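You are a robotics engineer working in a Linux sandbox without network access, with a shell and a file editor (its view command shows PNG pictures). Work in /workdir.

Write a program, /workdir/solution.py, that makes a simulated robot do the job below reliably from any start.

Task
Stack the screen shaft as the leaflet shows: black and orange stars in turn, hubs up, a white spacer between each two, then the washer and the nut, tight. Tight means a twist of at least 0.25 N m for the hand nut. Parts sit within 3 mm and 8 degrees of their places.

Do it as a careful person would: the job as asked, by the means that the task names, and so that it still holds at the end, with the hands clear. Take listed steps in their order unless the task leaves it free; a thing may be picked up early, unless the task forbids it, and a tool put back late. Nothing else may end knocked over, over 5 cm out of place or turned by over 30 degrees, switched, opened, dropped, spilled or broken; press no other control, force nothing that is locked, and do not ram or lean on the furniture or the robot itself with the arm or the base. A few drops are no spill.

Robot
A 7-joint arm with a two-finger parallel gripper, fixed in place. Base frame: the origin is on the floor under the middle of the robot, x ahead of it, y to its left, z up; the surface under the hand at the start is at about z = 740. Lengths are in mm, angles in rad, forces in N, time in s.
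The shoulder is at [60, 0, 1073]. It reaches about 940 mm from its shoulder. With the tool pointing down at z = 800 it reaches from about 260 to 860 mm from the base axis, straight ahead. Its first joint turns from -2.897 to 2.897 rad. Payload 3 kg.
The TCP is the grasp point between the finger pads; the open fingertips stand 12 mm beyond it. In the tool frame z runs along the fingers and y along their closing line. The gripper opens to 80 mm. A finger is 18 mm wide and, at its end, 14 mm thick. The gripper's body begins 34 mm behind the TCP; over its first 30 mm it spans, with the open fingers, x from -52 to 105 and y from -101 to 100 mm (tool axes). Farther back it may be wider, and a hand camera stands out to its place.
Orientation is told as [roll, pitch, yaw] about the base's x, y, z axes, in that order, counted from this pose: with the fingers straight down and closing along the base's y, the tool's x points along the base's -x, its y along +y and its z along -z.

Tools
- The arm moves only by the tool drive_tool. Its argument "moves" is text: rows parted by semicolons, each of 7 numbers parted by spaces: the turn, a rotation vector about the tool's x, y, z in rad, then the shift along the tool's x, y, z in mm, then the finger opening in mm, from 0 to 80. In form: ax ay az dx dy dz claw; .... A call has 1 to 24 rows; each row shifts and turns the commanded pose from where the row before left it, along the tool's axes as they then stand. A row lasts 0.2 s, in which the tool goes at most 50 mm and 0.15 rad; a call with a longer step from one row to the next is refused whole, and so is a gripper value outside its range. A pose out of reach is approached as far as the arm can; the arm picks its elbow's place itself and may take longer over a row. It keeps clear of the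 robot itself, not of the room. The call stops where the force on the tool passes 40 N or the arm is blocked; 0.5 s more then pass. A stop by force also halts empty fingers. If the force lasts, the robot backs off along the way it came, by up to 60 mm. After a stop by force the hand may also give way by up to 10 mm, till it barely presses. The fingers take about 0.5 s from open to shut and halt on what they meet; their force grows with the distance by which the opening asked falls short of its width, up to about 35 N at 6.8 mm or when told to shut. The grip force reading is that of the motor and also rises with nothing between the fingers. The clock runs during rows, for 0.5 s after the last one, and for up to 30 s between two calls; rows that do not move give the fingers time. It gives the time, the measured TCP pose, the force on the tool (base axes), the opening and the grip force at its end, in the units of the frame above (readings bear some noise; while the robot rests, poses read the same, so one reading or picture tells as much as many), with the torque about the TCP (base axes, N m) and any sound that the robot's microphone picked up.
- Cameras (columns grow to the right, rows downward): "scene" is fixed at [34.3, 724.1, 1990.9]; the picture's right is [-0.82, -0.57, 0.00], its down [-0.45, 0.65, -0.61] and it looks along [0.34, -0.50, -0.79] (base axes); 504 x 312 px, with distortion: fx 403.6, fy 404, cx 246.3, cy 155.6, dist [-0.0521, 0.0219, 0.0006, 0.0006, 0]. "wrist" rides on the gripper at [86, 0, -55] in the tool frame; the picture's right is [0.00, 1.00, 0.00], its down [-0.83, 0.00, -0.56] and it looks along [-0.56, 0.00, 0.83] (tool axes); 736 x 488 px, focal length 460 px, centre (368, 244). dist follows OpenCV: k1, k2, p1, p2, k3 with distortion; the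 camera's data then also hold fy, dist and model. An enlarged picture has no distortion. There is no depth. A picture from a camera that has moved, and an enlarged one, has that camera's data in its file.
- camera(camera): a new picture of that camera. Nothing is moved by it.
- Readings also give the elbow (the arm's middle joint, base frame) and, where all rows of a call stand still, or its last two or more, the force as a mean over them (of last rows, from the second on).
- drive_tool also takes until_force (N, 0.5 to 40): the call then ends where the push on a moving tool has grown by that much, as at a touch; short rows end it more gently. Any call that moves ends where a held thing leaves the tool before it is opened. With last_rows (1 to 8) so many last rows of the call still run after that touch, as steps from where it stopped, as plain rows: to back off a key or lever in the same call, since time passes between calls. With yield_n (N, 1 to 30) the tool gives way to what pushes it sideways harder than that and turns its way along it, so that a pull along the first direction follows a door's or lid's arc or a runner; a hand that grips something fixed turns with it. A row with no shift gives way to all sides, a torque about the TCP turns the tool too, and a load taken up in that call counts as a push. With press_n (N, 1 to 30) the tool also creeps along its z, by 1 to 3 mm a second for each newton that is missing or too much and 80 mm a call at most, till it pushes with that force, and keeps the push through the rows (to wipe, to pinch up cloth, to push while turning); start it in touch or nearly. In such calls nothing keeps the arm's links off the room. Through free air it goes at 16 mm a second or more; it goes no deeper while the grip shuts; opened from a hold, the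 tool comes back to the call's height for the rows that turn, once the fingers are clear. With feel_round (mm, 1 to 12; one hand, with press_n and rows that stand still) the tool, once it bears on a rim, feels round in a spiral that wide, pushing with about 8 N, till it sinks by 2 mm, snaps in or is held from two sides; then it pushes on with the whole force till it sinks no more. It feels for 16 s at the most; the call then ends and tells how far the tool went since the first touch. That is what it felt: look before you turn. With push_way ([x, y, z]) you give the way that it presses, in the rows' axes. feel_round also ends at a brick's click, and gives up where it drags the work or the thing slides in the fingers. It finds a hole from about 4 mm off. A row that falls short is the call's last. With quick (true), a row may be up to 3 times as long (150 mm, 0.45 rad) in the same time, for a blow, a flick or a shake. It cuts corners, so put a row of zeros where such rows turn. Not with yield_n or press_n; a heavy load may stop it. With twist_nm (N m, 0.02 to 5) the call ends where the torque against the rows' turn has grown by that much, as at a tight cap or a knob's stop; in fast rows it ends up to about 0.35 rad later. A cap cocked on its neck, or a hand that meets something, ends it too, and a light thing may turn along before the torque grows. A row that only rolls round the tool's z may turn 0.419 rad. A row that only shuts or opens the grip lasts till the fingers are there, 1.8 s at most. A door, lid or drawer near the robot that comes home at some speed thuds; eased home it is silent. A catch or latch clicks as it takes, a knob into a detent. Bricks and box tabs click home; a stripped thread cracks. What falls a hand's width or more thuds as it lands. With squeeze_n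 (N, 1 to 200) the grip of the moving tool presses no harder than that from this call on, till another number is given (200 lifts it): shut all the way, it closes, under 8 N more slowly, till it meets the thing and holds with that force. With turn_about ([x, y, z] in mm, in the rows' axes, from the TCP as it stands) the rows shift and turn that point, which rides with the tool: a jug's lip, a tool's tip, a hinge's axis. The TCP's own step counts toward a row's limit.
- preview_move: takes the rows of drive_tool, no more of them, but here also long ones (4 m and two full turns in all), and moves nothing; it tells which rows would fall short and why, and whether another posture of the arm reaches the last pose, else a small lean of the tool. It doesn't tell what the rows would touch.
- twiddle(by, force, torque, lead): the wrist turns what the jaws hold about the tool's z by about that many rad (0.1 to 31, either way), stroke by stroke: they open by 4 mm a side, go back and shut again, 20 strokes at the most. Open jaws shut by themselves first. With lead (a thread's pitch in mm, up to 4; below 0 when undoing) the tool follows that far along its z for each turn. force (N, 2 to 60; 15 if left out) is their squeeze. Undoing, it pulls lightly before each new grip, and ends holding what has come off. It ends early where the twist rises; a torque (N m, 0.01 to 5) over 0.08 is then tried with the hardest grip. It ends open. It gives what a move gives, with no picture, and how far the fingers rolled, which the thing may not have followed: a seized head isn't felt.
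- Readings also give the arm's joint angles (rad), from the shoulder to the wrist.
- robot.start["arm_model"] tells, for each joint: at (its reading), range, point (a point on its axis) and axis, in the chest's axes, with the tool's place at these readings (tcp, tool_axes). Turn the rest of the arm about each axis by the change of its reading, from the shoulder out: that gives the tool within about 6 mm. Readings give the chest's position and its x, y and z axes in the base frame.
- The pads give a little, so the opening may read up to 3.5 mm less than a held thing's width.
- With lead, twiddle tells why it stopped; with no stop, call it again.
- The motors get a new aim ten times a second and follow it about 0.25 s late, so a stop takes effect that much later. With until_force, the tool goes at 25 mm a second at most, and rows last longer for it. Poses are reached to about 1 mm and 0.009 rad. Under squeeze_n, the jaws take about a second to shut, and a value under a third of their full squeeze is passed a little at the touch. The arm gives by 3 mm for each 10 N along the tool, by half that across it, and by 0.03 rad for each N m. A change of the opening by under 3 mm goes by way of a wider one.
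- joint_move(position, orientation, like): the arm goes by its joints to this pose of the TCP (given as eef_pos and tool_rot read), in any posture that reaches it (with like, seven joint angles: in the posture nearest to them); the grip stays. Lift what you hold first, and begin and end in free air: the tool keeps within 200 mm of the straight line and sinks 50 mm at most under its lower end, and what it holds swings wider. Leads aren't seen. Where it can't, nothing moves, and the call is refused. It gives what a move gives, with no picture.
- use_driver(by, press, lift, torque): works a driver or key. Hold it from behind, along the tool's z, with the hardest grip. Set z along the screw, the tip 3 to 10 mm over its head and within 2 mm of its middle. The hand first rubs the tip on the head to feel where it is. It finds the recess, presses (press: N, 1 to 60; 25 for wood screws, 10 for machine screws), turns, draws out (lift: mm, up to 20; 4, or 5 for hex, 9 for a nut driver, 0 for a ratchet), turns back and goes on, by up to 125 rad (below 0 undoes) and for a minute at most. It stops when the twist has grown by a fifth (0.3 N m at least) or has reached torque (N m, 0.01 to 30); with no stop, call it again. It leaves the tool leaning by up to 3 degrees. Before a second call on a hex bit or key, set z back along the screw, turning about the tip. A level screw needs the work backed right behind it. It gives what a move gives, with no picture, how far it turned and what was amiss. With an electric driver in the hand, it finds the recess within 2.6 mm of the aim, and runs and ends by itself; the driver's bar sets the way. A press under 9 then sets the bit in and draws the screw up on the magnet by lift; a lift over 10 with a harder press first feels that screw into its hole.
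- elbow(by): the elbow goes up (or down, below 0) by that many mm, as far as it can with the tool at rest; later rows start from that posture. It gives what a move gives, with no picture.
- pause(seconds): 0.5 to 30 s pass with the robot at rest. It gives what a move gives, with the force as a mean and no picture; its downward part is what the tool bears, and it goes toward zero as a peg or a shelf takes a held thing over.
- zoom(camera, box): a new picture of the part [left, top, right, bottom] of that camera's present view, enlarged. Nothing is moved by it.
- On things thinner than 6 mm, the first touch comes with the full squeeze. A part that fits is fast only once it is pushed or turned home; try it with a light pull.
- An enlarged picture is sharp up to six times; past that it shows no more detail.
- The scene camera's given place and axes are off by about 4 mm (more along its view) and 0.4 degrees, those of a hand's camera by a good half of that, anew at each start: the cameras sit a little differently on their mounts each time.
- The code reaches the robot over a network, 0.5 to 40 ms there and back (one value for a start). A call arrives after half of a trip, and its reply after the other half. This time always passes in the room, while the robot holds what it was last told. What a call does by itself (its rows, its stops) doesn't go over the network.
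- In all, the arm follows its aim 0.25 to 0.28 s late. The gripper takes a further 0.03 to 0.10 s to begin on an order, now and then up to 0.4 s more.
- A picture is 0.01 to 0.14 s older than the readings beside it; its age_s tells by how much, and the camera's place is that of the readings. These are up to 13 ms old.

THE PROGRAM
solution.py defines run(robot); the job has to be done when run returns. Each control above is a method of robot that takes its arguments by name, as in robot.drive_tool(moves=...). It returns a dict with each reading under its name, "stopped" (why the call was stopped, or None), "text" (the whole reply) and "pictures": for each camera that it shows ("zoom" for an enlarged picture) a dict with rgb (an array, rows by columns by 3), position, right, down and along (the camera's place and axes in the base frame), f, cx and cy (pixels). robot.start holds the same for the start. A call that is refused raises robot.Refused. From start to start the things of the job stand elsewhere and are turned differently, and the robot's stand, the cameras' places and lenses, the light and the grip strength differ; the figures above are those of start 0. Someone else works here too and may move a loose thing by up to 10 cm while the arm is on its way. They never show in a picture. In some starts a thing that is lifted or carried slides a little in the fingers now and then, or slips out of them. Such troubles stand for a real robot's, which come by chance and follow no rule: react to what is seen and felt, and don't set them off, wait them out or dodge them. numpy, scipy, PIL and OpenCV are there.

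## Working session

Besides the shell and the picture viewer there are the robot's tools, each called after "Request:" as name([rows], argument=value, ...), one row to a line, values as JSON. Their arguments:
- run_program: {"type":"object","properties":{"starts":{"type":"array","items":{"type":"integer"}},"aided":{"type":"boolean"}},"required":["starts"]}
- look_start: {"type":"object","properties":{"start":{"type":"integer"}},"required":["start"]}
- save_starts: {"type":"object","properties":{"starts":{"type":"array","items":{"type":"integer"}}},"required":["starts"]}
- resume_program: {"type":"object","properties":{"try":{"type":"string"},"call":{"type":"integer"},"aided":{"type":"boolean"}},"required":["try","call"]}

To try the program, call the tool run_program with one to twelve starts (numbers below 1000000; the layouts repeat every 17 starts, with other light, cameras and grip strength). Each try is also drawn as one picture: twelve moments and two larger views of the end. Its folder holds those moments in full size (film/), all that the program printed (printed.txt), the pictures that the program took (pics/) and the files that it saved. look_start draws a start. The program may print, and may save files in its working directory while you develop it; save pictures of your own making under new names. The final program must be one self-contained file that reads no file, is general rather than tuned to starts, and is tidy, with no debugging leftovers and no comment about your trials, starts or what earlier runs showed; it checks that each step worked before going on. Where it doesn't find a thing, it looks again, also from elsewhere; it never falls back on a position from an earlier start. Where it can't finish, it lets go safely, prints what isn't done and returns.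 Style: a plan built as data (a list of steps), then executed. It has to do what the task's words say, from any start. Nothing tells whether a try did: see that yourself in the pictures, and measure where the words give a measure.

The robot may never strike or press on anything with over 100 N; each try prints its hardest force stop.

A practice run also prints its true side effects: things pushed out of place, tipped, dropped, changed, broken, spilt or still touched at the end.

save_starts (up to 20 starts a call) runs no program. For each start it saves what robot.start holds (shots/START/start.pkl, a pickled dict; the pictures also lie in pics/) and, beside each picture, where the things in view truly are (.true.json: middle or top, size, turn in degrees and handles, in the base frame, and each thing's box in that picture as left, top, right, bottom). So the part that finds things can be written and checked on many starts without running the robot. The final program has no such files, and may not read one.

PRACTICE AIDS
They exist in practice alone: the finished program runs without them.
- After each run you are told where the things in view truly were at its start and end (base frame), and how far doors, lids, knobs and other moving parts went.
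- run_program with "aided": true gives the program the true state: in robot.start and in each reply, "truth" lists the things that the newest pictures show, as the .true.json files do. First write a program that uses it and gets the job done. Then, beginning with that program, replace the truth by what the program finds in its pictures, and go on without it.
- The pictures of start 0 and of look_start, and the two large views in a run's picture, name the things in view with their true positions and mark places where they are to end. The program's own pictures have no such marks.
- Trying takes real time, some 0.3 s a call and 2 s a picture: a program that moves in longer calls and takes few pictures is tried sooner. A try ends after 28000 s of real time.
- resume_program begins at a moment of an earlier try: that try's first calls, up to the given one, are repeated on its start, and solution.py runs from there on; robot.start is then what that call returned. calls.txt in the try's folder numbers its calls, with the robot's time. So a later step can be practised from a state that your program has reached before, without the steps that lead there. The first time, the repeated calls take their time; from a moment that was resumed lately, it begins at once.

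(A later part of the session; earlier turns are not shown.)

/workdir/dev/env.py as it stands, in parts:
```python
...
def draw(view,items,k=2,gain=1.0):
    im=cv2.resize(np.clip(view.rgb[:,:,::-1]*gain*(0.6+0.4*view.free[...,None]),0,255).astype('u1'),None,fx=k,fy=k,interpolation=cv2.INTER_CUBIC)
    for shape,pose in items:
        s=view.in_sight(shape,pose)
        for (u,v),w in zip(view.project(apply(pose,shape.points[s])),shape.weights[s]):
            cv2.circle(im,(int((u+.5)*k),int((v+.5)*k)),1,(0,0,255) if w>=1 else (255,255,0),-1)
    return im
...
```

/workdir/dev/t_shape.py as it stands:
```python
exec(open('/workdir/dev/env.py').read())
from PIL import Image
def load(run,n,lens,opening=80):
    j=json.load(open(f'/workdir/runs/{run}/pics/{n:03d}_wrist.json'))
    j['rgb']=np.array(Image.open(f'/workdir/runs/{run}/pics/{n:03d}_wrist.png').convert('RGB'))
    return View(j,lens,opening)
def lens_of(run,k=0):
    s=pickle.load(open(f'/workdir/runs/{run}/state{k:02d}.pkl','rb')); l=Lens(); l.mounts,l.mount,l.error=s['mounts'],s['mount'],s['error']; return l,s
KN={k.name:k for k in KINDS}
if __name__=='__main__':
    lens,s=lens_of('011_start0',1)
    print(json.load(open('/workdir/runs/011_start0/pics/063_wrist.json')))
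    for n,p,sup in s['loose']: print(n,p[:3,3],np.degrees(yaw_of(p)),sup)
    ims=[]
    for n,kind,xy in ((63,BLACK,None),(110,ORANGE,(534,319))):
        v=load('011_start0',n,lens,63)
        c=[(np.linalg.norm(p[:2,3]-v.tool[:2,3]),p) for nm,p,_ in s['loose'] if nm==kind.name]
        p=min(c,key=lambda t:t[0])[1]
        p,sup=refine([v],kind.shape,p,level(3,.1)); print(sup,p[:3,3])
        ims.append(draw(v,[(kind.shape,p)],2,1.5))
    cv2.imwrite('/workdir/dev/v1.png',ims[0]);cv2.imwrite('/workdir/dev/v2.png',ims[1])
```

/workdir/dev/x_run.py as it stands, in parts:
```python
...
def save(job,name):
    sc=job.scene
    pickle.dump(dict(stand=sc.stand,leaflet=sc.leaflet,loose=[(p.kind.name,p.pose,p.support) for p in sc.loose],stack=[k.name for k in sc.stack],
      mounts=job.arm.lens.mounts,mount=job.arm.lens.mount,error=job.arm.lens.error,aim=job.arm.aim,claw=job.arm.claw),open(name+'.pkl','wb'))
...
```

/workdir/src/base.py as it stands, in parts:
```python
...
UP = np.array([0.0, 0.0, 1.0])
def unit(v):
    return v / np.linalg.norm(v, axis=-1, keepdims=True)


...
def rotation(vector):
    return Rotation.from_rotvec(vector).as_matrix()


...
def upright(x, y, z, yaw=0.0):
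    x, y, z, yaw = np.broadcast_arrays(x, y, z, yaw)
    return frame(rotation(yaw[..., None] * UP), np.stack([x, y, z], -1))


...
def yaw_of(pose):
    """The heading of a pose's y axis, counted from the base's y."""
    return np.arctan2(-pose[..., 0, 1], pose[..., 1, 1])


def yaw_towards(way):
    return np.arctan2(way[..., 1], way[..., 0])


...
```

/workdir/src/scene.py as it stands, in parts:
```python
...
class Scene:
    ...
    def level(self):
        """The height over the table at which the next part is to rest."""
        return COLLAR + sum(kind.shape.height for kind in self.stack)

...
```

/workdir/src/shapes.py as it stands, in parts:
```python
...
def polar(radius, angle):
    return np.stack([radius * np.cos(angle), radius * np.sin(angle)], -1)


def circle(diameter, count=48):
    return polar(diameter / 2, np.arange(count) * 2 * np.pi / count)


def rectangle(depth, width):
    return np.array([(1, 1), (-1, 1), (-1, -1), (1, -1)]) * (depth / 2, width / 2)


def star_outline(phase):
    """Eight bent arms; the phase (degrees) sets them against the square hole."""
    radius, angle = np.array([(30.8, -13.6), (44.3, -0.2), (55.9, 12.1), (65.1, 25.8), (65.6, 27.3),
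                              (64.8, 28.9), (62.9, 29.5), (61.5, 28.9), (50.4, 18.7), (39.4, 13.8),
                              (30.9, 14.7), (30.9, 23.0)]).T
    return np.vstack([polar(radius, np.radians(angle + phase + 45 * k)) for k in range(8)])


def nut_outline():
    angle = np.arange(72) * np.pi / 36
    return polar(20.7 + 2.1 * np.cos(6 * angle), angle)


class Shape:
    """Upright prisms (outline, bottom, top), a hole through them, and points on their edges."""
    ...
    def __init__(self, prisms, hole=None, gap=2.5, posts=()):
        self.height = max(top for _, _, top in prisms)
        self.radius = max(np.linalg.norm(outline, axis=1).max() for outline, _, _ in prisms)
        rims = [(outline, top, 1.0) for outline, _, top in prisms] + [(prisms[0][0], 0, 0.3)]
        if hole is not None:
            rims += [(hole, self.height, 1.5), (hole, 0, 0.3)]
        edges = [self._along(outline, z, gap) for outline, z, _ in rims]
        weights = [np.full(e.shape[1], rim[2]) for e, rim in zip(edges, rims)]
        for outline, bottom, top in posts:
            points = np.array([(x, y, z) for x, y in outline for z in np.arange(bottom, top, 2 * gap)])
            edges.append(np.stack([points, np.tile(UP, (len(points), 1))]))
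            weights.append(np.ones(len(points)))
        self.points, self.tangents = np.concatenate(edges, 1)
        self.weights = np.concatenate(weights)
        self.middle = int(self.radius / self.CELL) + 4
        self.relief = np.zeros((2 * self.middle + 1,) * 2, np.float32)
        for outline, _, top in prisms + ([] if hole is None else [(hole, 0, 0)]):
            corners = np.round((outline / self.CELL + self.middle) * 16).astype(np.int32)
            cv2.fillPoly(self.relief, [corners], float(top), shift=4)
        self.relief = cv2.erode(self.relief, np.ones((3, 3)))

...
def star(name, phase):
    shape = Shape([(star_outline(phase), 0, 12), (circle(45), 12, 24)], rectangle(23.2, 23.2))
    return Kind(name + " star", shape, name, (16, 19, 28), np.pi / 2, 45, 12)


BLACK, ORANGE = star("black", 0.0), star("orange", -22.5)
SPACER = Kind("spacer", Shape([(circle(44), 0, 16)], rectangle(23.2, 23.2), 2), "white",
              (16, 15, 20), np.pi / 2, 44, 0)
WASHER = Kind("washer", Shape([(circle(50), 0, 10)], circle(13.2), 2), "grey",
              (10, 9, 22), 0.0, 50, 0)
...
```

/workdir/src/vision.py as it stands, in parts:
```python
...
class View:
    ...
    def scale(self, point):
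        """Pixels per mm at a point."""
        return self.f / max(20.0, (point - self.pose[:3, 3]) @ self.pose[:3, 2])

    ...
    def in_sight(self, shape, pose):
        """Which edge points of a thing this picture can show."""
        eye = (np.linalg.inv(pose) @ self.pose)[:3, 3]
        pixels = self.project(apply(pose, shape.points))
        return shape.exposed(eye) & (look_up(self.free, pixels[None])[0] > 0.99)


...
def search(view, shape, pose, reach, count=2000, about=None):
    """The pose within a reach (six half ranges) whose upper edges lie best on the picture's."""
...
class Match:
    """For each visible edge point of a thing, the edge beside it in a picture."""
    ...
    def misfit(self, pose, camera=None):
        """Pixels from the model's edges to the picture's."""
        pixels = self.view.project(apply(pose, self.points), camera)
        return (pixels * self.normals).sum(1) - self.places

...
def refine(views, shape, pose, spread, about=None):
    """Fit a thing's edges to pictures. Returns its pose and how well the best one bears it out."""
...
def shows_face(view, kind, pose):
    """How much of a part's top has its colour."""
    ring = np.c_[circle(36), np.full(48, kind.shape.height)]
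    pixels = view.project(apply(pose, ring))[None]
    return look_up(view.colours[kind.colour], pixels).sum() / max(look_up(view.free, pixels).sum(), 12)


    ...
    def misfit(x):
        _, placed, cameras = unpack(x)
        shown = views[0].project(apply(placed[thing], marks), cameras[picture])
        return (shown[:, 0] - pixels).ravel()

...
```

View /workdir/dev/v1.png

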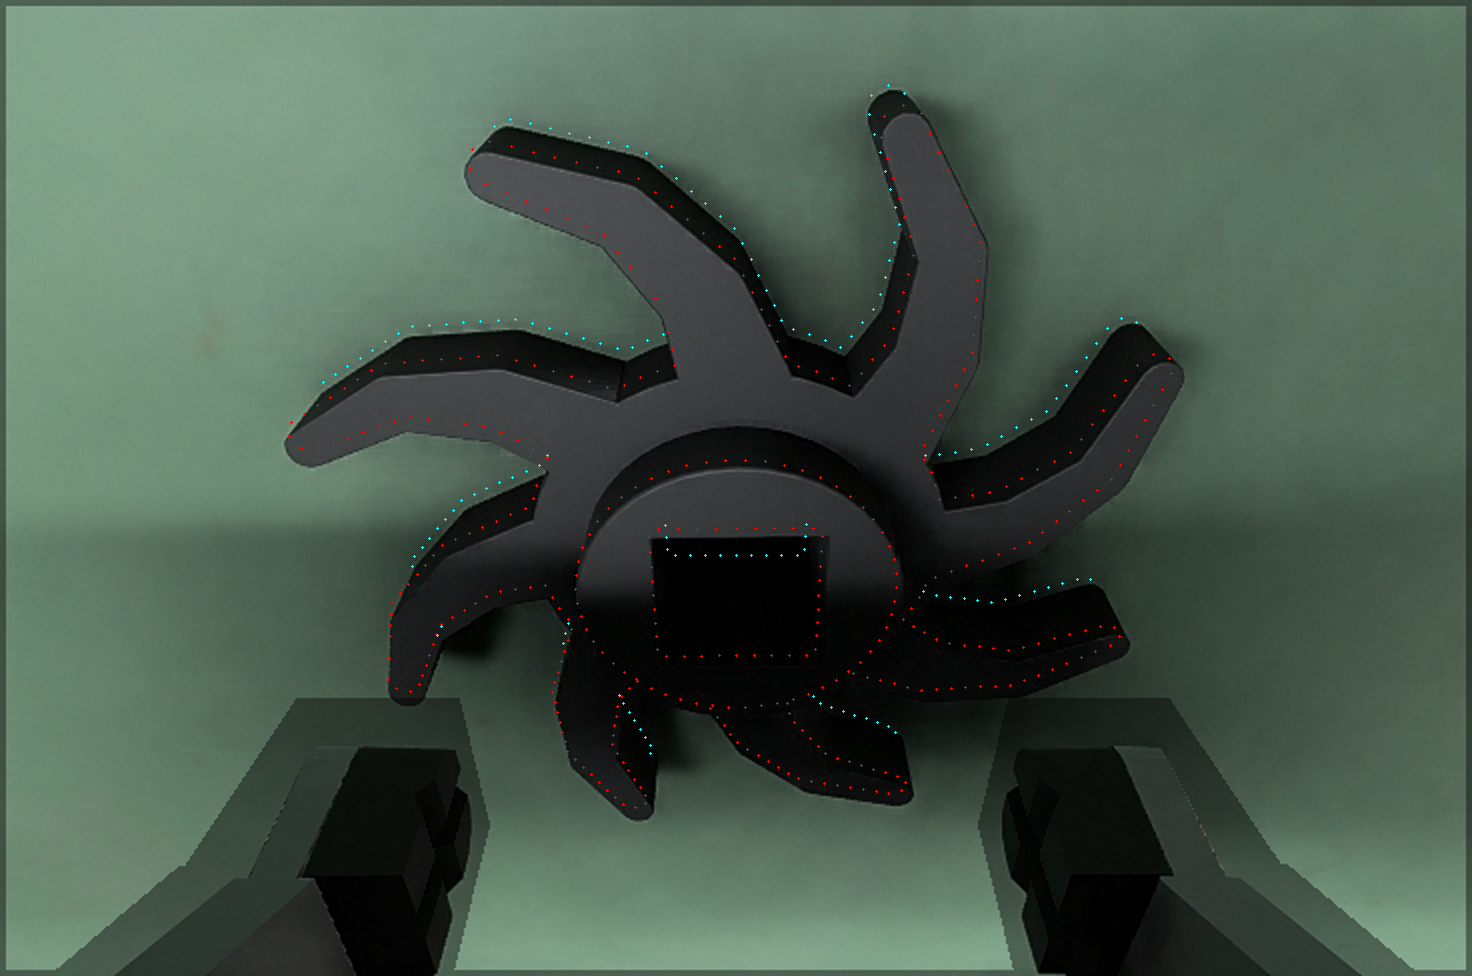

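View /workdir/dev/v2.png

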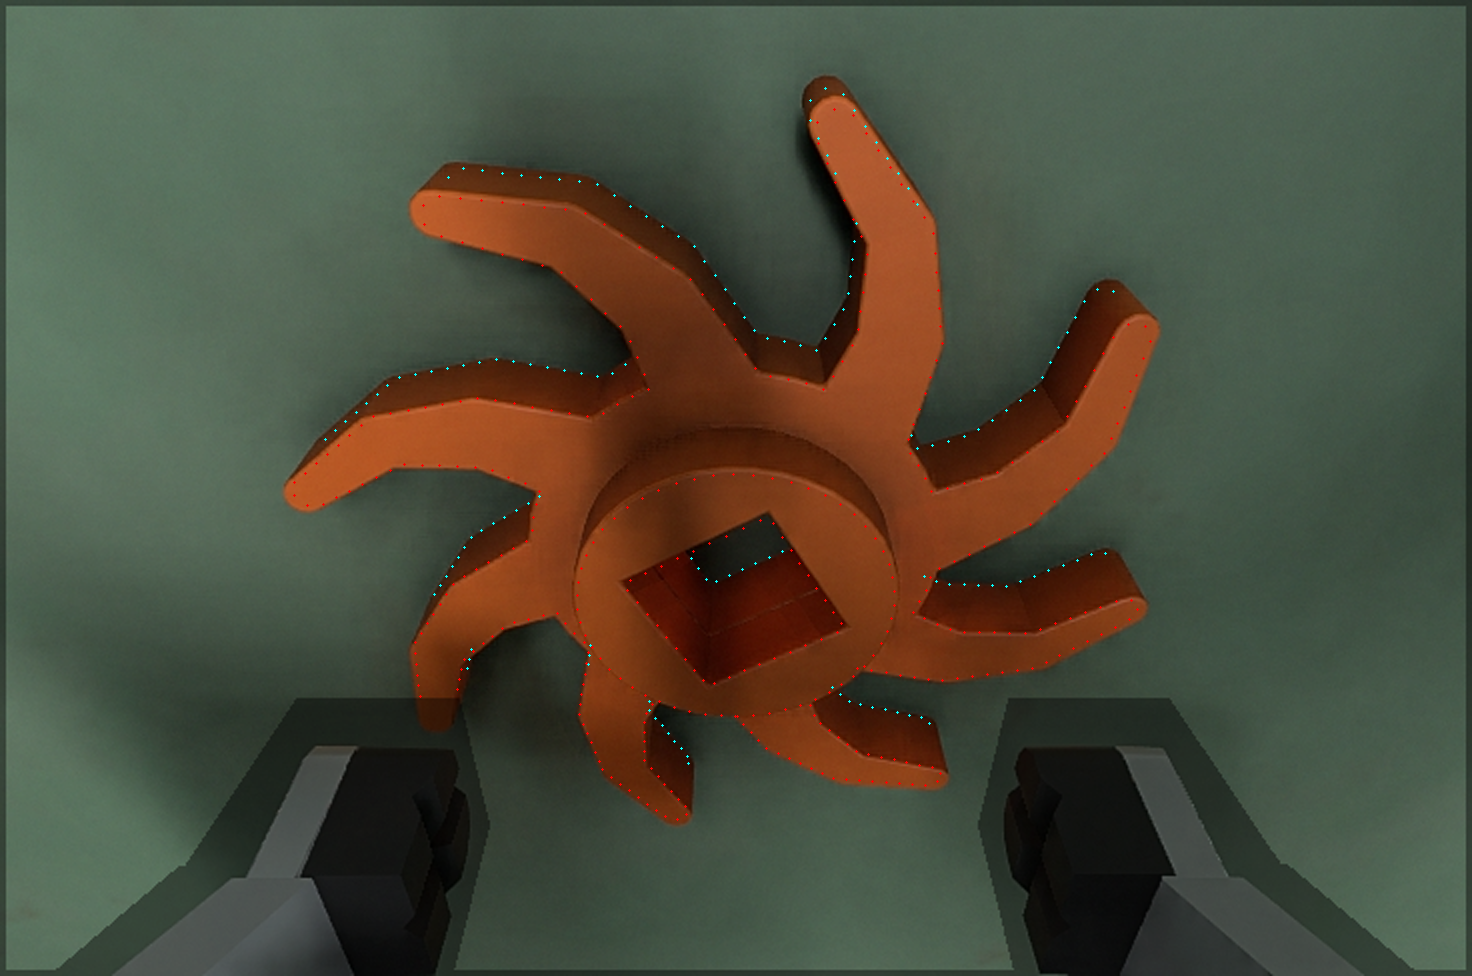

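```bash
cd /workdir; cat > dev/t_shape2.py <<'E'
exec(open('/workdir/dev/t_shape.py').read().split("if __name__")[0])
from scipy.optimize import least_squares
V0=np.array([(30.8, -13.6), (44.3, -0.2), (55.9, 12.1), (65.1, 25.8), (65.6, 27.3),
                              (64.8, 28.9), (62.9, 29.5), (61.5, 28.9), (50.4, 18.7), (39.4, 13.8),
                              (30.9, 14.7), (30.9, 23.0)])
XY0=polar(V0[:,0],np.radians(V0[:,1]))
def outline(xy,phase):
    return np.vstack([xy@rotation(np.radians(phase+45*k)*UP)[:2,:2].T for k in range(8)])
def pts(p,phase):
    xy=p[:24].reshape(-1,2); hb,hh,rh,hole=p[24:28]
    o=outline(xy,phase); P=[];T=[];W=[]
    def add(o,z,n,w):
        s=np.roll(o,-1,0)-o
        for t in (np.arange(n)+.5)/n:
            P.append(np.c_[o+s*t,np.full(len(o),z)]);T.append(np.c_[unit(s),np.zeros(len(o))]);W.append(np.full(len(o),w))
    add(o,hb,4,1);add(o,0,3,.5);add(circle(2*rh,96),hh,1,1);add(circle(2*rh,96),hb,1,.5);add(rectangle(hole,hole),hh,12,1)
    return np.vstack(P),np.vstack(T),np.concatenate(W)
def shape(p,phase):
    hb,hh,rh,hole=p[24:28]
    s=Shape([(outline(p[:24].reshape(-1,2),phase),0,hb),(circle(2*rh),hb,hh)],rectangle(hole,hole))
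    s.points,s.tangents,s.weights=pts(p,phase); return s
p=np.r_[XY0.ravel(),12,24,22.5,23.2]
items=[]
for run in ('011_start0','011_start1'):
    lens,s=lens_of(run,1)
    for f in sorted(glob.glob(f'/workdir/runs/{run}/pics/*_wrist.json')):
        n=int(f.split('/')[-1][:3]); 
        if n<8: continue
        v=load(run,n,lens,63)
        for nm,pose,_ in s['loose']:
            if 'star' not in nm: continue
            d=np.linalg.norm(pose[:3,3]-v.pose[:3,3]); k=KN[nm]
            if d<260 and v.in_sight(k.shape,pose).mean()>.5 and shows_face(v,k,pose)>.6:
                q,sup=refine([v],k.shape,pose,level(3,.1))
                print(run,n,nm,round(d),round(sup,2))
                if sup>.35: items.append([v,0 if k is BLACK else -22.5,q,(run,n)])
for it,reach in enumerate((2.5,2,1.5,1,.7,.7)):
    ms=[]
    for v,ph,q,_ in items:
        sh=shape(p,ph); m=Match(v,sh,q,max(2,reach*v.scale(q[:3,3]))); m.seen=v.in_sight(sh,q); ms.append(m)
    def res(x):
        out=[(x[:24]-XY0.ravel())*.3]; PP={ph:pts(x[:28],ph)[0] for ph in (0,-22.5)}
        for i,((v,ph,q,_),m) in enumerate(zip(items,ms)):
            d=x[28+4*i:32+4*i]; m.points=PP[ph][m.seen]
            out+= [m.misfit(q@upright(d[0],d[1],d[3],d[2]/100))*np.sqrt(m.weights*m.rank), d[3:]*8]
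        return np.concatenate(out)
    r=least_squares(res,np.r_[p,np.zeros(4*len(items))],loss='cauchy',f_scale=.7+reach/2,max_nfev=8)
    p=r.x[:28]
    for i,item in enumerate(items):
        d=r.x[28+4*i:32+4*i]; item[2]=item[2]@upright(d[0],d[1],0,d[2]/100)
    print(p[24:],np.median(abs(r.fun)),r.x[31::4])
xy=p[:24].reshape(-1,2); print(np.c_[np.linalg.norm(xy,axis=1),np.degrees(yaw_towards(xy))])
for v,ph,q,nm in items: print(nm,q[:2,3],np.degrees(yaw_of(q)))
close=sorted(items,key=lambda t:np.linalg.norm(t[2][:3,3]-t[0].pose[:3,3]))
cv2.imwrite('/workdir/dev/v1.png',np.vstack([draw(v,[(shape(p,ph),q)],2,1.5)[60:860,200:1300] for v,ph,q,_ in close[:2]]))
E
time python dev/t_shape2.py
```

```text
011_start0 60 black star 229 0.8
011_start0 63 black star 149 0.39
011_start0 108 orange star 228 0.87
011_start0 110 orange star 150 0.64
011_start1 82 black star 229 0.81
011_start1 85 black star 150 0.55
011_start1 128 orange star 230 0.81
011_start1 131 orange star 151 0.62
[12.6  23.63 22.91 23.87] 0.1957483977803084 [-0.19  0.31 -0.86  0.27  0.1   1.22 -0.22  0.62]
[12.56 23.59 22.92 23.87] 0.1830957118955747 [-0.28  0.52 -1.04  0.27  0.11  1.35 -0.27  0.67]
[12.6  23.62 22.93 23.89] 0.17673265747054406 [-0.49  0.39 -1.23  0.15  0.01  1.19 -0.52  0.53]
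[12.61 23.6  22.92 23.89] 0.1743970050027687 [-0.47  0.39 -1.21  0.15  0.    1.14 -0.53  0.5 ]
[12.55 23.49 22.88 23.87] 0.18167069588351187 [-0.28  0.59 -0.82  0.38  0.36  0.84 -0.27  0.69]
[12.56 23.5  22.92 23.96] 0.180058696702902 [-0.7   0.31 -1.28  0.11 -0.05  0.34 -0.65  0.41]
[[ 31.28 -13.42]
 [ 44.72  -0.48]
 [ 56.86  11.98]
 [ 66.3   25.67]
 [ 66.71  27.29]
 [ 65.56  29.01]
 [ 63.49  29.55]
 [ 61.9   28.98]
 [ 51.14  18.78]
 [ 40.18  13.86]
 [ 31.24  14.59]
 [ 31.21  22.72]]
('011_start0', 60) [ 495.74 -433.67] 0.23477092954974746
('011_start0', 63) [ 495.96 -433.46] 0.2491378158740504
('011_start0', 108) [534.04 318.62] 14.324439601360584
('011_start0', 110) [534.16 318.83] 14.378992883656
('011_start1', 82) [ 469.51 -372.96] -11.466057559060705
('011_start1', 85) [ 469.98 -372.88] -11.511074444114547
('011_start1', 128) [477.97 375.04] 6.702643439121145
('011_start1', 131) [478.01 375.  ] 6.735272417495675
real	0m14.862s
user	0m18.771s
sys	0m0.396s
```

```bash
cd /workdir; cat > dev/t_shape3.py <<'E'
exec(open('/workdir/dev/t_shape2.py').read().split("p=np.r_[XY0")[0])
# per view: fit each lying part with z free and report dz against distance
for run in ('011_start0','011_start1'):
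    lens,s=lens_of(run,0); _,s1=lens_of(run,1)
    print(run,lens.error[:3,3],np.degrees(Rotation.from_matrix(lens.error[:3,:3]).as_rotvec()),s['stand'][:3,3])
    rows=[]
    for f in sorted(glob.glob(f'/workdir/runs/{run}/pics/*_wrist.json')):
        n=int(f.split('/')[-1][:3]); 
        v=load(run,n,lens,63 if n>16 else 80)
        for nm,pose,_ in s['loose']+[l for l in s1['loose'] if min(np.linalg.norm(l[1][:2,3]-o[1][:2,3]) for o in s['loose'])>20]:
            d=np.linalg.norm(pose[:3,3]-v.pose[:3,3]); k=KN[nm]
            if d<650 and v.in_sight(k.shape,pose)[k.shape.weights>=1].mean()>.6 and shows_face(v,k,pose)>.6:
                q=search(v,k.shape,pose,level(3,.03),400)
                q,sup=refine([v],k.shape,q,np.array([10,10,20,0,0,.1]))
                if sup>.6: rows.append((nm,round(d),n,round(q[2,3]-740,1),round(100*(q[2,3]-740)/(v.pose[2,3]-740-15),2),round(sup,2)))
    for nm in KN: print(nm,[(r[1],float(r[3]),float(r[4])) for r in sorted(rows) if r[0]==nm])
E
time python dev/t_shape3.py
```

```text
011_start0 [-0.01  0.99 -2.36] [0.33 0.   0.08] [590.21 -49.63 739.6 ]
black star [(149, 2.3, 2.15), (229, 2.7, 1.38), (435, 4.2, 1.25), (457, 4.1, 1.0), (459, 4.0, 1.25), (468, 4.7, 1.4), (474, 4.0, 1.16), (475, 4.0, 1.15), (525, 4.8, 1.17), (538, 4.4, 1.07), (546, 3.8, 0.8), (576, 4.6, 1.14), (625, 4.2, 0.71), (629, 3.9, 0.66)]
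orange star [(150, 2.0, 1.9), (228, 2.0, 1.01), (467, 2.5, 0.6), (523, 2.7, 0.58), (527, 2.0, 0.5), (629, 2.2, 0.38), (646, 2.5, 0.42)]
spacer [(147, 0.2, 0.18), (228, -0.4, -0.18), (268, -0.8, -0.35), (268, -0.6, -0.25), (405, 0.5, 0.25), (406, -1.3, -0.4), (417, -1.7, -0.5), (424, -1.5, -0.44), (424, -1.4, -0.4), (438, -0.1, -0.04), (465, -0.6, -0.14), (498, -1.8, -0.44), (515, -2.5, -0.62), (521, -2.5, -0.6), (529, -1.2, -0.29), (560, -2.0, -0.5), (596, -1.1, -0.23), (597, -2.1, -0.44), (606, -3.1, -0.76)]
washer [(153, 0.5, 0.37), (241, 0.4, 0.17), (467, -0.5, -0.13), (469, -0.8, -0.18)]
nut []
011_start1 [ 0.34  0.61 -1.39] [ 0.41 -0.09  0.05] [590.     0.17 739.71]
black star [(150, 3.2, 2.99), (229, 3.6, 1.81), (466, 4.2, 1.3), (481, 4.5, 1.32), (482, 4.1, 1.21), (485, 5.0, 1.45), (536, 5.2, 1.29), (546, 4.7, 1.15), (582, 4.9, 1.2), (593, 6.2, 1.16), (609, 3.2, 0.54), (625, 6.3, 1.07), (641, 6.0, 1.03)]
orange star [(151, 2.5, 2.27), (230, 2.8, 1.41), (308, 2.8, 1.52), (470, 3.1, 0.77), (530, 2.8, 0.69), (611, 3.7, 0.69), (636, 3.0, 0.51), (643, 2.7, 0.46), (648, 3.2, 0.55)]
spacer [(160, 0.2, 0.15), (218, 0.6, 0.32), (248, -0.3, -0.12), (321, 0.4, 0.21), (387, 1.0, 0.49), (441, 0.1, 0.02), (442, 0.1, 0.03), (448, 0.1, 0.03), (451, -0.2, -0.04), (459, -0.2, -0.07), (506, -0.5, -0.12), (509, 0.7, 0.22), (510, -0.5, -0.12), (524, -0.3, -0.07), (559, -0.9, -0.23), (570, -0.3, -0.06), (615, -1.0, -0.25)]
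washer [(141, 1.4, 1.45), (216, 1.3, 0.69), (307, 1.5, 0.77), (457, 0.6, 0.14), (493, 1.3, 0.33), (507, 0.0, 0.01)]
nut [(150, 0.1, 0.08), (233, -2.0, -0.95), (274, 1.3, 0.64), (638, -1.4, -0.41)]
real	0m20.329s
user	0m19.556s
sys	0m0.748s
```

```bash
cd /workdir; python -c "
import json
for s in (0,1):
  for t in json.load(open(f'shots/{s}/pics/000_scene.true.json'))['things']: print({k:v for k,v in t.items() if k!='box'})
" | cut -c1-250; grep -n "seat\|held" runs/011_start1/printed.txt
```

```text
{'name': 'screen star', 'centre': [501.0, 127.0, 752.0], 'size': [125.0, 126.0, 24.0], 'yaw': -73.0, 'tilt': 0, 'foot_top_z': [740.0, 764.0]}
{'name': 'star spacer', 'centre': [750.0, -174.0, 748.0], 'size': [44.0, 44.0, 16.0], 'yaw': -60.0, 'tilt': 0, 'foot_top_z': [740.0, 756.0]}
{'name': 'screen star', 'centre': [514.0, -230.0, 752.0], 'size': [131.0, 131.0, 24.0], 'yaw': -83.0, 'tilt': 0, 'foot_top_z': [740.0, 764.0]}
{'name': 'star spacer', 'centre': [667.0, -204.0, 748.0], 'size': [44.0, 44.0, 16.0], 'yaw': -134.0, 'tilt': 0, 'foot_top_z': [740.0, 756.0]}
{'name': 'screen star', 'centre': [494.0, -434.0, 752.0], 'size': [125.0, 126.0, 24.0], 'yaw': -90.0, 'tilt': 0, 'foot_top_z': [740.0, 764.0]}
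{'name': 'star spacer', 'centre': [658.0, -349.0, 748.0], 'size': [44.0, 44.0, 16.0], 'yaw': -57.0, 'tilt': 0, 'foot_top_z': [740.0, 756.0]}
{'name': 'screen star', 'centre': [533.0, 317.0, 752.0], 'size': [131.0, 131.0, 24.0], 'yaw': -76.0, 'tilt': 0, 'foot_top_z': [740.0, 764.0]}
{'name': 'star spacer', 'centre': [787.0, -429.0, 748.0], 'size': [44.0, 44.0, 16.0], 'yaw': -121.0, 'tilt': 0, 'foot_top_z': [740.0, 756.0]}
{'name': 'screen star', 'centre': [710.0, 180.0, 752.0], 'size': [125.0, 126.0, 24.0], 'yaw': -40.0, 'tilt': 0, 'foot_top_z': [740.0, 764.0]}
{'name': 'end washer', 'centre': [721.0, -68.0, 745.0], 'size': [50.0, 50.0, 10.0], 'yaw': -63.0, 'tilt': 0, 'foot_top_z': [740.0, 750.0]}
{'name': 'hand nut', 'centre': [763.0, 312.0, 750.0], 'size': [46.0, 40.0, 20.0], 'yaw': -85.0, 'tilt': 0, 'foot_top_z': [740.0, 760.0]}
{'name': 'screen star', 'centre': [420.0, 165.0, 752.0], 'size': [125.0, 126.0, 24.0], 'yaw': -85.0, 'tilt': 0, 'foot_top_z': [740.0, 764.0]}
{'name': 'star spacer', 'centre': [729.0, -102.0, 748.0], 'size': [44.0, 44.0, 16.0], 'yaw': -57.0, 'tilt': 0, 'foot_top_z': [740.0, 756.0]}
{'name': 'screen star', 'centre': [540.0, -190.0, 752.0], 'size': [131.0, 131.0, 24.0], 'yaw': -55.0, 'tilt': 0, 'foot_top_z': [740.0, 764.0]}
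{'name': 'star spacer', 'centre': [679.0, -221.0, 748.0], 'size': [44.0, 44.0, 16.0], 'yaw': -101.0, 'tilt': 0, 'foot_top_z': [740.0, 756.0]}
{'name': 'screen star', 'centre': [469.0, -373.0, 752.0], 'size': [125.0, 126.0, 24.0], 'yaw': -102.0, 'tilt': 0, 'foot_top_z': [740.0, 764.0]}
{'name': 'star spacer', 'centre': [699.0, -300.0, 748.0], 'size': [44.0, 44.0, 16.0], 'yaw': -161.0, 'tilt': 0, 'foot_top_z': [740.0, 756.0]}
{'name': 'screen star', 'centre': [478.0, 374.0, 752.0], 'size': [131.0, 131.0, 24.0], 'yaw': -83.0, 'tilt': 0, 'foot_top_z': [740.0, 764.0]}
{'name': 'star spacer', 'centre': [623.0, -392.0, 748.0], 'size': [44.0, 44.0, 16.0], 'yaw': -116.0, 'tilt': 0, 'foot_top_z': [740.0, 756.0]}
{'name': 'screen star', 'centre': [701.0, 249.0, 752.0], 'size': [125.0, 126.0, 24.0], 'yaw': -11.0, 'tilt': 0, 'foot_top_z': [740.0, 764.0]}
{'name': 'end washer', 'centre': [735.0, 66.0, 745.0], 'size': [50.0, 50.0, 10.0], 'yaw': -94.0, 'tilt': 0, 'foot_top_z': [740.0, 750.0]}
{'name': 'hand nut', 'centre': [798.0, 364.0, 750.0], 'size': [46.0, 40.0, 20.0], 'yaw': -93.0, 'tilt': 0, 'foot_top_z': [740.0, 760.0]}
9:   held washer [ 1.3  0.1 -1.7] [0.  0.2 1.2] 0.92 49.6
16:   held nut [-3.9 -0.   0.9] [-0.2 -4.2 -0. ] 0.89 39.5
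23:   held spacer [ 0.9 -0.4  0.5] [-3.4 -1.5  4.8] 0.99 42.2
31:   held black star [ 3.3  0.3 -2.3] [-0.6  1.2 -1. ] 0.79 44.7
35:   seat black star [-0.9  0.   3.6] 0.75 0.71
42:   held spacer [ 0.2  0.3 -1.5] [-0.4 -1.3 -1.3] 0.94 43.1
46:   seat spacer [-0.5 -0.1  1.5] 0.68 0.54
53:   held orange star [ 2.1  0.2 -2.4] [-0.1  0.4 -1. ] 0.75 44.7
```

View /workdir/runs/011_start0/pics/103_wrist.png

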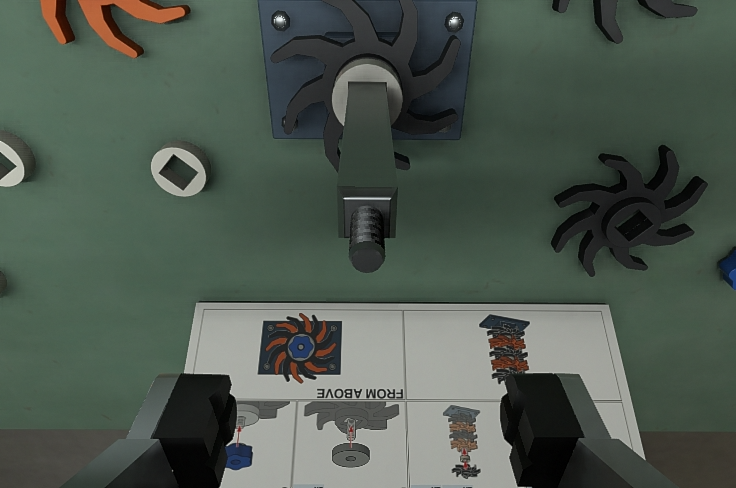

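```bash
cd /workdir; sed -e 's/if n<8: continue/if n<1: continue/; s/d<260/d<480/; s/p=np.r_\[XY0.ravel(),12,24,22.5,23.2\]/p=np.r_[XY0.ravel(),14,24,23,23.6]/; s/out=\[(x\[:24\]-XY0.ravel())\*.3\]/out=[(x[:24]-XY0.ravel())*.3,(x[25:26]-24)*100]/; s/d\[3:\]\*8/d[3:]*20/; s/max_nfev=8/max_nfev=15/; s/loss=.cauchy./loss="soft_l1"/' dev/t_shape2.py > dev/t_shape4.py; time python dev/t_shape4.py
```

```text
011_start0 12 black star 457 0.89
011_start0 12 orange star 467 0.95
011_start0 60 black star 229 0.8
011_start0 63 black star 149 0.39
011_start0 74 black star 468 0.74
011_start0 80 black star 474 0.88
011_start0 98 black star 459 0.9
011_start0 103 black star 475 0.89
011_start0 108 orange star 228 0.87
011_start0 110 orange star 150 0.64
011_start0 121 black star 435 0.75
011_start1 12 orange star 470 0.96
011_start1 82 black star 229 0.81
011_start1 85 black star 150 0.55
011_start1 106 orange star 308 0.82
011_start1 118 black star 466 0.87
011_start1 128 orange star 230 0.81
011_start1 131 orange star 151 0.62
011_start1 141 black star 458 0.58
[12.89 23.98 22.89 23.71] 0.22733423926654953 [-0.01 -0.03 -0.    0.4  -0.   -0.01 -0.01 -0.01 -0.12  0.11 -0.01 -0.03  0.1   1.09  0.01 -0.   -0.02  0.42 -0.01]
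[12.86 23.95 22.86 23.73] 0.20015966028733168 [-0.01 -0.04 -0.    0.45 -0.   -0.01 -0.01 -0.01 -0.2   0.23 -0.01 -0.03  0.09  1.25  0.02 -0.   -0.    0.61 -0.  ]
[12.83 23.88 22.84 23.72] 0.19735718321623977 [-0.01 -0.04  0.    0.51 -0.   -0.01 -0.01 -0.01 -0.21  0.29 -0.01 -0.03  0.14  1.28  0.02 -0.   -0.    0.65 -0.  ]
[12.79 23.79 22.81 23.73] 0.1914843281608414 [-0.01 -0.04  0.01  0.56 -0.   -0.01 -0.01 -0.01 -0.19  0.35 -0.   -0.03  0.2   1.19  0.03  0.    0.    0.68 -0.  ]
[12.77 23.75 22.81 23.74] 0.1916376956334177 [-0.01 -0.04  0.01  0.57 -0.   -0.01 -0.01 -0.01 -0.19  0.39 -0.   -0.03  0.28  0.51  0.04  0.    0.01  0.69 -0.  ]
[12.78 23.75 22.8  23.75] 0.19253452579895172 [-0.01 -0.04  0.    0.56 -0.   -0.01 -0.01 -0.01 -0.18  0.39 -0.   -0.03  0.27  0.51  0.04  0.    0.01  0.69 -0.  ]
[[ 31.16 -13.43]
 [ 44.5   -0.49]
 [ 56.6   11.99]
 [ 65.93  25.61]
 [ 66.38  27.25]
 [ 65.29  28.95]
 [ 63.24  29.56]
 [ 61.5   28.93]
 [ 50.87  18.78]
 [ 40.    13.89]
 [ 31.12  14.62]
 [ 31.04  22.71]]
('011_start0', 12) [500.88 128.74] 17.220328000996403
('011_start0', 12) [ 513.9  -229.35] 7.4612482322823235
('011_start0', 60) [ 495.32 -433.66] 0.23212193005738227
('011_start0', 63) [ 495.58 -433.47] 0.2239777655736488
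('011_start0', 74) [711.69 181.4 ] -39.97767160299904
('011_start0', 80) [711.14 181.27] -39.93033729244168
('011_start0', 98) [711.42 181.48] -39.95620570067484
('011_start0', 103) [711.35 181.14] -39.91922043025431
('011_start0', 108) [533.9  318.09] 14.350959732369363
('011_start0', 110) [534.05 318.45] 14.361821915010516
('011_start0', 121) [500.95 129.33] 17.19147884512256
('011_start1', 12) [ 539.77 -190.38] 35.0577144232029
('011_start1', 82) [ 469.25 -372.95] -11.508349569873905
('011_start1', 85) [ 469.62 -372.86] -11.44568379310613
('011_start1', 106) [ 541.57 -189.23] 34.96228974821779
('011_start1', 118) [701.51 250.22] -11.268593929055545
('011_start1', 128) [477.95 374.66] 6.686464749039621
('011_start1', 131) [477.98 374.62] 6.713413170096746
('011_start1', 141) [418.87 166.23] 5.490298374755434
real	1m13.073s
user	1m25.578s
sys	0m0.955s
```

```bash
cd /workdir; python - <<'E'
import re
s=open('src/shapes.py').read()
a=s.index('    radius, angle = np.array([(30.8'); b=s.index('    return np.vstack([polar(radius, np.radians')
s=s[:a]+'''    radius, angle = np.array([(31.1, -13.4), (44.5, -0.5), (56.6, 12.0), (65.9, 25.6), (66.4, 27.3),
                              (65.3, 29.0), (63.2, 29.6), (61.5, 28.9), (50.9, 18.8), (40.0, 13.9),
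                              (31.1, 14.6), (31.1, 22.7)]).T
'''+s[b:]
s=s.replace("Shape([(star_outline(phase), 0, 12), (circle(45), 12, 24)], rectangle(23.2, 23.2))","Shape([(star_outline(phase), 0, 13), (circle(45.7), 13, 24)], rectangle(23.7, 23.7))")
s=s.replace("np.pi / 2, 45, 12)","np.pi / 2, 46, 12.5)")
open('src/shapes.py','w').write(s)
E
cat > dev/t_shape5.py <<'E'
exec(open('/workdir/dev/t_shape.py').read().split("if __name__")[0])
def edge_off(v,shape,q):
    m=Match(v,shape,q,max(2,1.2*v.scale(q[:3,3])))
    # radial offset in mm for each rim
    r=np.linalg.norm(m.points[:,:2],axis=1); out=[]
    grown=m.points.copy(); grown[:,:2]*=1.01
    a=m.misfit(q); m.points,old=grown,m.points; b=m.misfit(q); m.points=old
    e=-a/(b-a+1e-9)*0.01
    for nm,sel in (('out',(r>17.5)&(m.rank==1)),('hole',m.rank==1.5),('foot',(r>17.5)&(m.rank<1))):
        sel=sel&(m.weights>.5)
        out.append('%s %.3f'%(nm,np.median(e[sel])) if sel.sum()>4 else '')
    return out
for run in ('011_start0','011_start1'):
    lens,s=lens_of(run,0); _,s1=lens_of(run,1)
    for f in sorted(glob.glob(f'/workdir/runs/{run}/pics/*_wrist.json')):
        n=int(f.split('/')[-1][:3]); 
        v=load(run,n,lens,63 if n>16 else 80)
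        for nm,pose,_ in s['loose']+[l for l in s1['loose'] if min(np.linalg.norm(l[1][:2,3]-o[1][:2,3]) for o in s['loose'])>20]:
            d=np.linalg.norm(pose[:3,3]-v.pose[:3,3]); k=KN[nm]
            if d<250 and v.in_sight(k.shape,pose)[k.shape.weights>=1].mean()>.6 and shows_face(v,k,pose)>.6:
                q=search(v,k.shape,pose,level(3,.03),400)
                q,sup=refine([v],k.shape,q,level(3,.1))
                q2,sup2=refine([v],k.shape,q,np.array([10,10,20,0,0,.1]))
                print(run,n,nm,round(d),round(sup,2),'dz %.1f'%(q2[2,3]-740),edge_off(v,k.shape,q))
E
python dev/t_shape5.py
```

```text
011_start0 19 washer 241 0.97 dz 0.4 ['out 0.004', 'hole -0.002', 'foot -0.004']
011_start0 21 washer 153 0.89 dz 0.5 ['out 0.007', 'hole 0.007', 'foot 0.004']
011_start0 40 spacer 228 0.99 dz -0.4 ['out -0.002', 'hole 0.011', 'foot -0.013']
011_start0 42 spacer 147 0.98 dz 0.2 ['out 0.003', 'hole 0.017', 'foot -0.008']
011_start0 60 black star 229 0.95 dz -0.7 ['out -0.001', 'hole 0.008', 'foot -0.001']
011_start0 63 black star 149 0.92 dz 0.0 ['out 0.002', 'hole 0.005', 'foot 0.001']
011_start0 108 orange star 228 0.96 dz -1.2 ['out -0.002', 'hole -0.004', 'foot -0.002']
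011_start0 110 orange star 150 0.92 dz -0.2 ['out 0.001', 'hole 0.003', 'foot -0.003']
011_start1 19 washer 216 0.91 dz 1.3 ['out 0.008', 'hole 0.010', 'foot 0.004']
011_start1 21 washer 141 0.84 dz 1.4 ['out 0.017', 'hole 0.021', 'foot 0.009']
011_start1 40 nut 233 0.96 dz -1.9 ['out -0.005', 'hole 0.001', 'foot -0.033']
011_start1 42 nut 150 0.96 dz 0.1 ['out 0.002', 'hole 0.012', 'foot -0.046']
011_start1 62 spacer 248 0.99 dz -0.3 ['out -0.003', 'hole 0.021', '']
011_start1 64 spacer 160 0.99 dz 0.2 ['out 0.001', 'hole 0.023', '']
011_start1 82 black star 229 0.96 dz 0.2 ['out 0.001', 'hole 0.015', 'foot 0.001']
011_start1 85 black star 150 0.89 dz 1.0 ['out 0.005', 'hole 0.014', 'foot 0.002']
011_start1 106 spacer 218 0.99 dz 0.6 ['out 0.002', 'hole 0.023', 'foot -0.004']
011_start1 128 orange star 230 0.97 dz -0.5 ['out -0.001', 'hole 0.001', 'foot 0.000']
011_start1 131 orange star 151 0.93 dz 0.2 ['out 0.002', 'hole 0.007', 'foot 0.002']
```

```bash
cd /workdir; sed -i 's/Shape(\[(circle(44), 0, 16)\], rectangle(23.2, 23.2), 2)/Shape([(circle(44), 0, 16)], rectangle(23.7, 23.7), 2)/; s/circle(50), 0, 10/circle(50.3), 0, 10/' src/shapes.py; ls runs/011_start1/pics | grep png | tr '\n' ' '; python - <<'E'
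from PIL import Image
import numpy as np
ims=[np.array(Image.open(f'/workdir/runs/011_start1/pics/{n:03d}_wrist.png').convert('RGB')) for n in (21,42)]
import glob
fs=sorted(glob.glob('/workdir/runs/011_start1/pics/*_wrist.png'))
h=[f for f in fs if 22<int(f[-13:-10])<38 or 43<int(f[-13:-10])<58]; print(h)
ims+=[np.array(Image.open(f).convert('RGB')) for f in h[:2]]
c=[np.clip(i[150:488,180:560].astype(float)*1.6,0,255).astype('u1') for i in ims]
m=np.vstack([np.hstack(c[:2]),np.hstack(c[2:4])])
Image.fromarray(m).resize((m.shape[1]*2,m.shape[0]*2),Image.BICUBIC).save('/workdir/dev/v1.png')
E
```

```text
000_scene.png 000_wrist.png 002_wrist.png 004_wrist.png 007_wrist.png 010_wrist.png 012_wrist.png 015_wrist.png 019_wrist.png 021_wrist.png 031_wrist.png 040_wrist.png 042_wrist.png 052_wrist.png 062_wrist.png 064_wrist.png 074_wrist.png 082_wrist.png 085_wrist.png 095_wrist.png 101_wrist.png 106_wrist.png 108_wrist.png 118_wrist.png 124_wrist.png 128_wrist.png 131_wrist.png 141_wrist.png ['/workdir/runs/011_start1/pics/031_wrist.png', '/workdir/runs/011_start1/pics/052_wrist.png']
```

View /workdir/dev/v1.png

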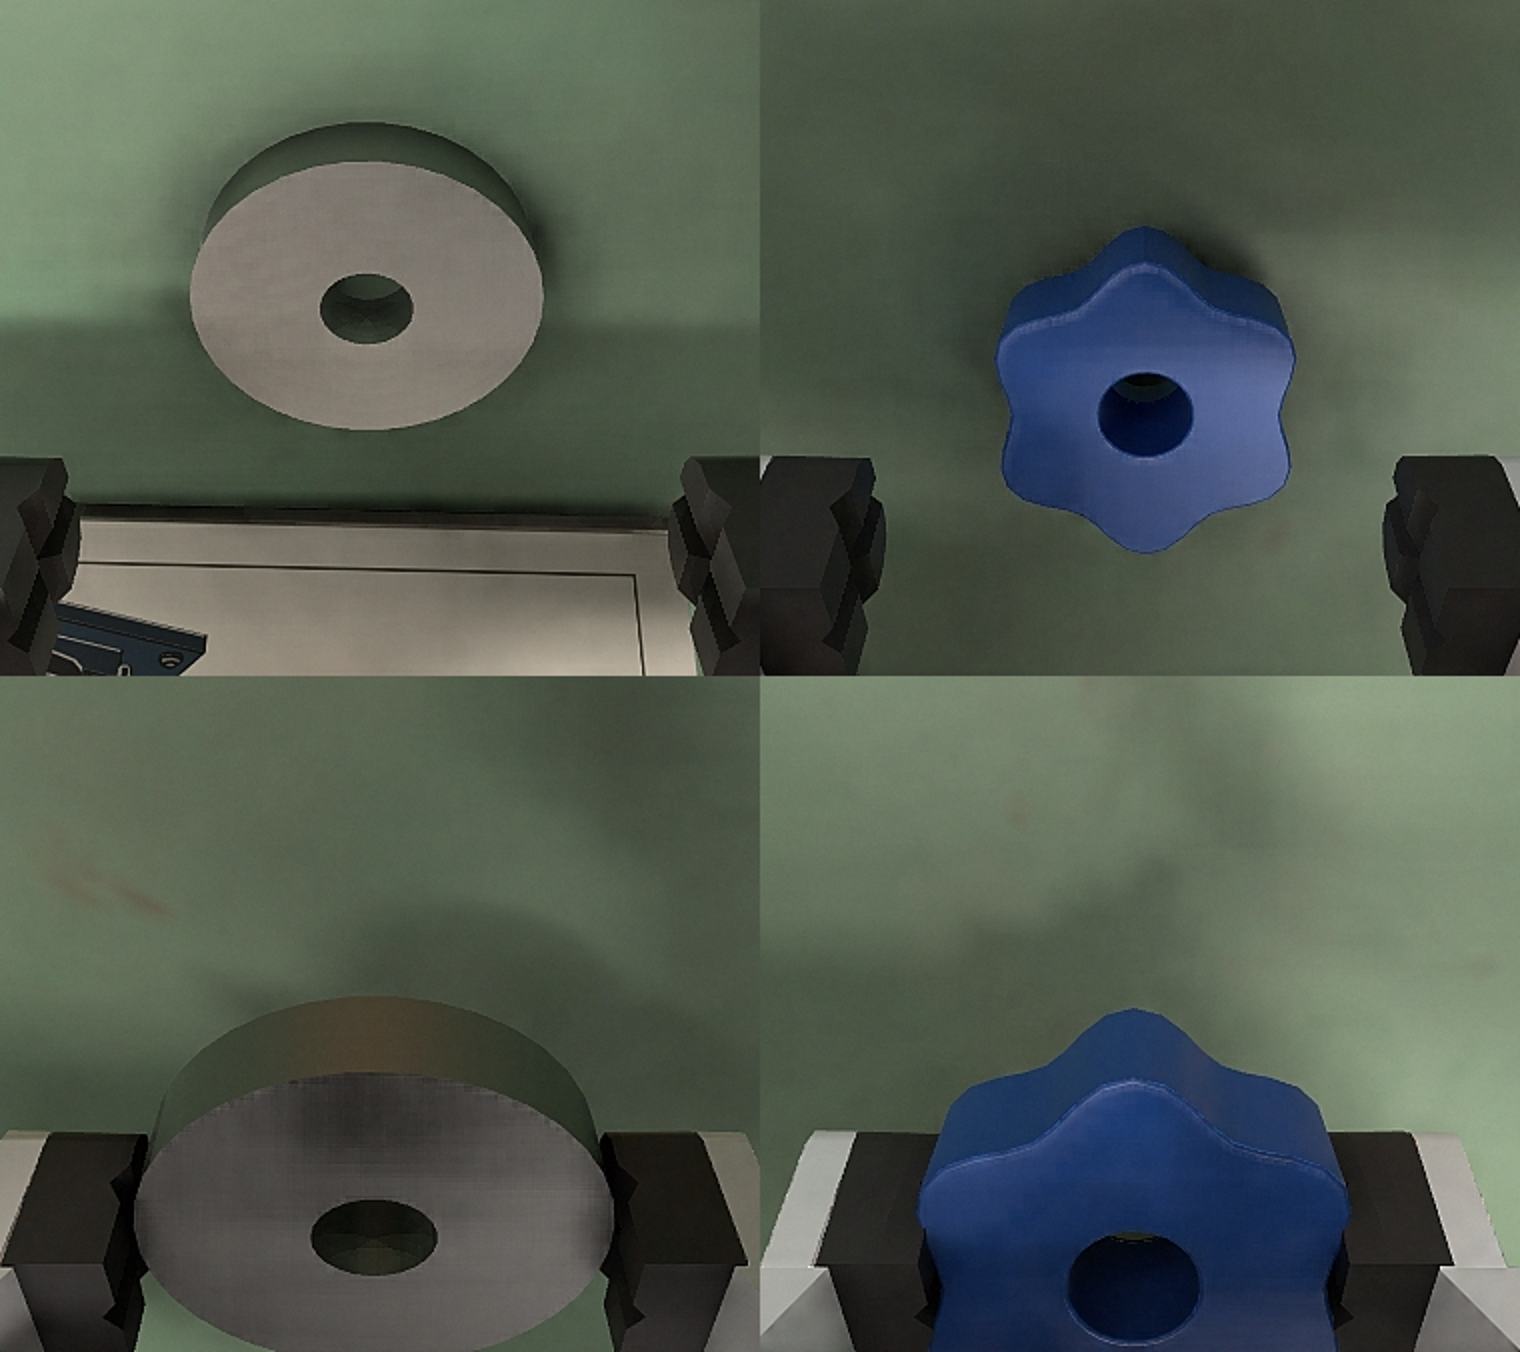

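```bash
cd /workdir; sed -i 's/ + \[(prisms\[0\]\[0\], 0, 0.3)\]/ + [(*prisms[0][:2], 0.3)]/' src/shapes.py; cat > dev/t_shape6.py <<'E'
exec(open('/workdir/dev/t_shape5.py').read().split("for run in")[0])
lens,s=lens_of('011_start1',0)
pose=[p for n,p,_ in s['loose'] if n=='nut'][0]
for n in (40,42):
  v=load('011_start1',n,lens,58)
  for b in (0,3,4,5,6,7,8):
    sh=Shape([(nut_outline(), b, 20)], circle(13.2), 1.5)
    q=search(v,sh,pose,level(3,.03),400); q,sup=refine([v],sh,q,level(3,.1))
    print(n,b,round(sup,2),edge_off(v,sh,q))
sh=Shape([(nut_outline(), 5, 20)], circle(13.2), 1.5)
cv2.imwrite('/workdir/dev/v1.png',draw(v,[(sh,q)],4,1.6)[900:1750,1100:1900])
E
python dev/t_shape6.py
```

```text
40 0 0.96 ['out -0.005', 'hole 0.001', 'foot -0.033']
40 3 0.96 ['out -0.006', 'hole 0.001', 'foot -0.006']
40 4 0.96 ['out -0.006', 'hole 0.002', 'foot 0.002']
40 5 0.96 ['out -0.006', 'hole 0.001', 'foot 0.009']
40 6 0.96 ['out -0.006', 'hole 0.001', 'foot 0.017']
40 7 0.96 ['out -0.006', 'hole 0.002', 'foot 0.024']
40 8 0.96 ['out -0.006', 'hole 0.002', 'foot 0.031']
42 0 0.96 ['out 0.002', 'hole 0.012', 'foot -0.046']
42 3 0.96 ['out 0.002', 'hole 0.011', 'foot -0.018']
42 4 0.96 ['out 0.002', 'hole 0.012', 'foot -0.001']
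42 5 0.96 ['out 0.001', 'hole 0.012', 'foot 0.012']
42 6 0.96 ['out 0.001', 'hole 0.012', 'foot 0.026']
42 7 0.96 ['out 0.002', 'hole 0.012', 'foot 0.040']
42 8 0.96 ['out 0.002', 'hole 0.012', 'foot 0.051']
```

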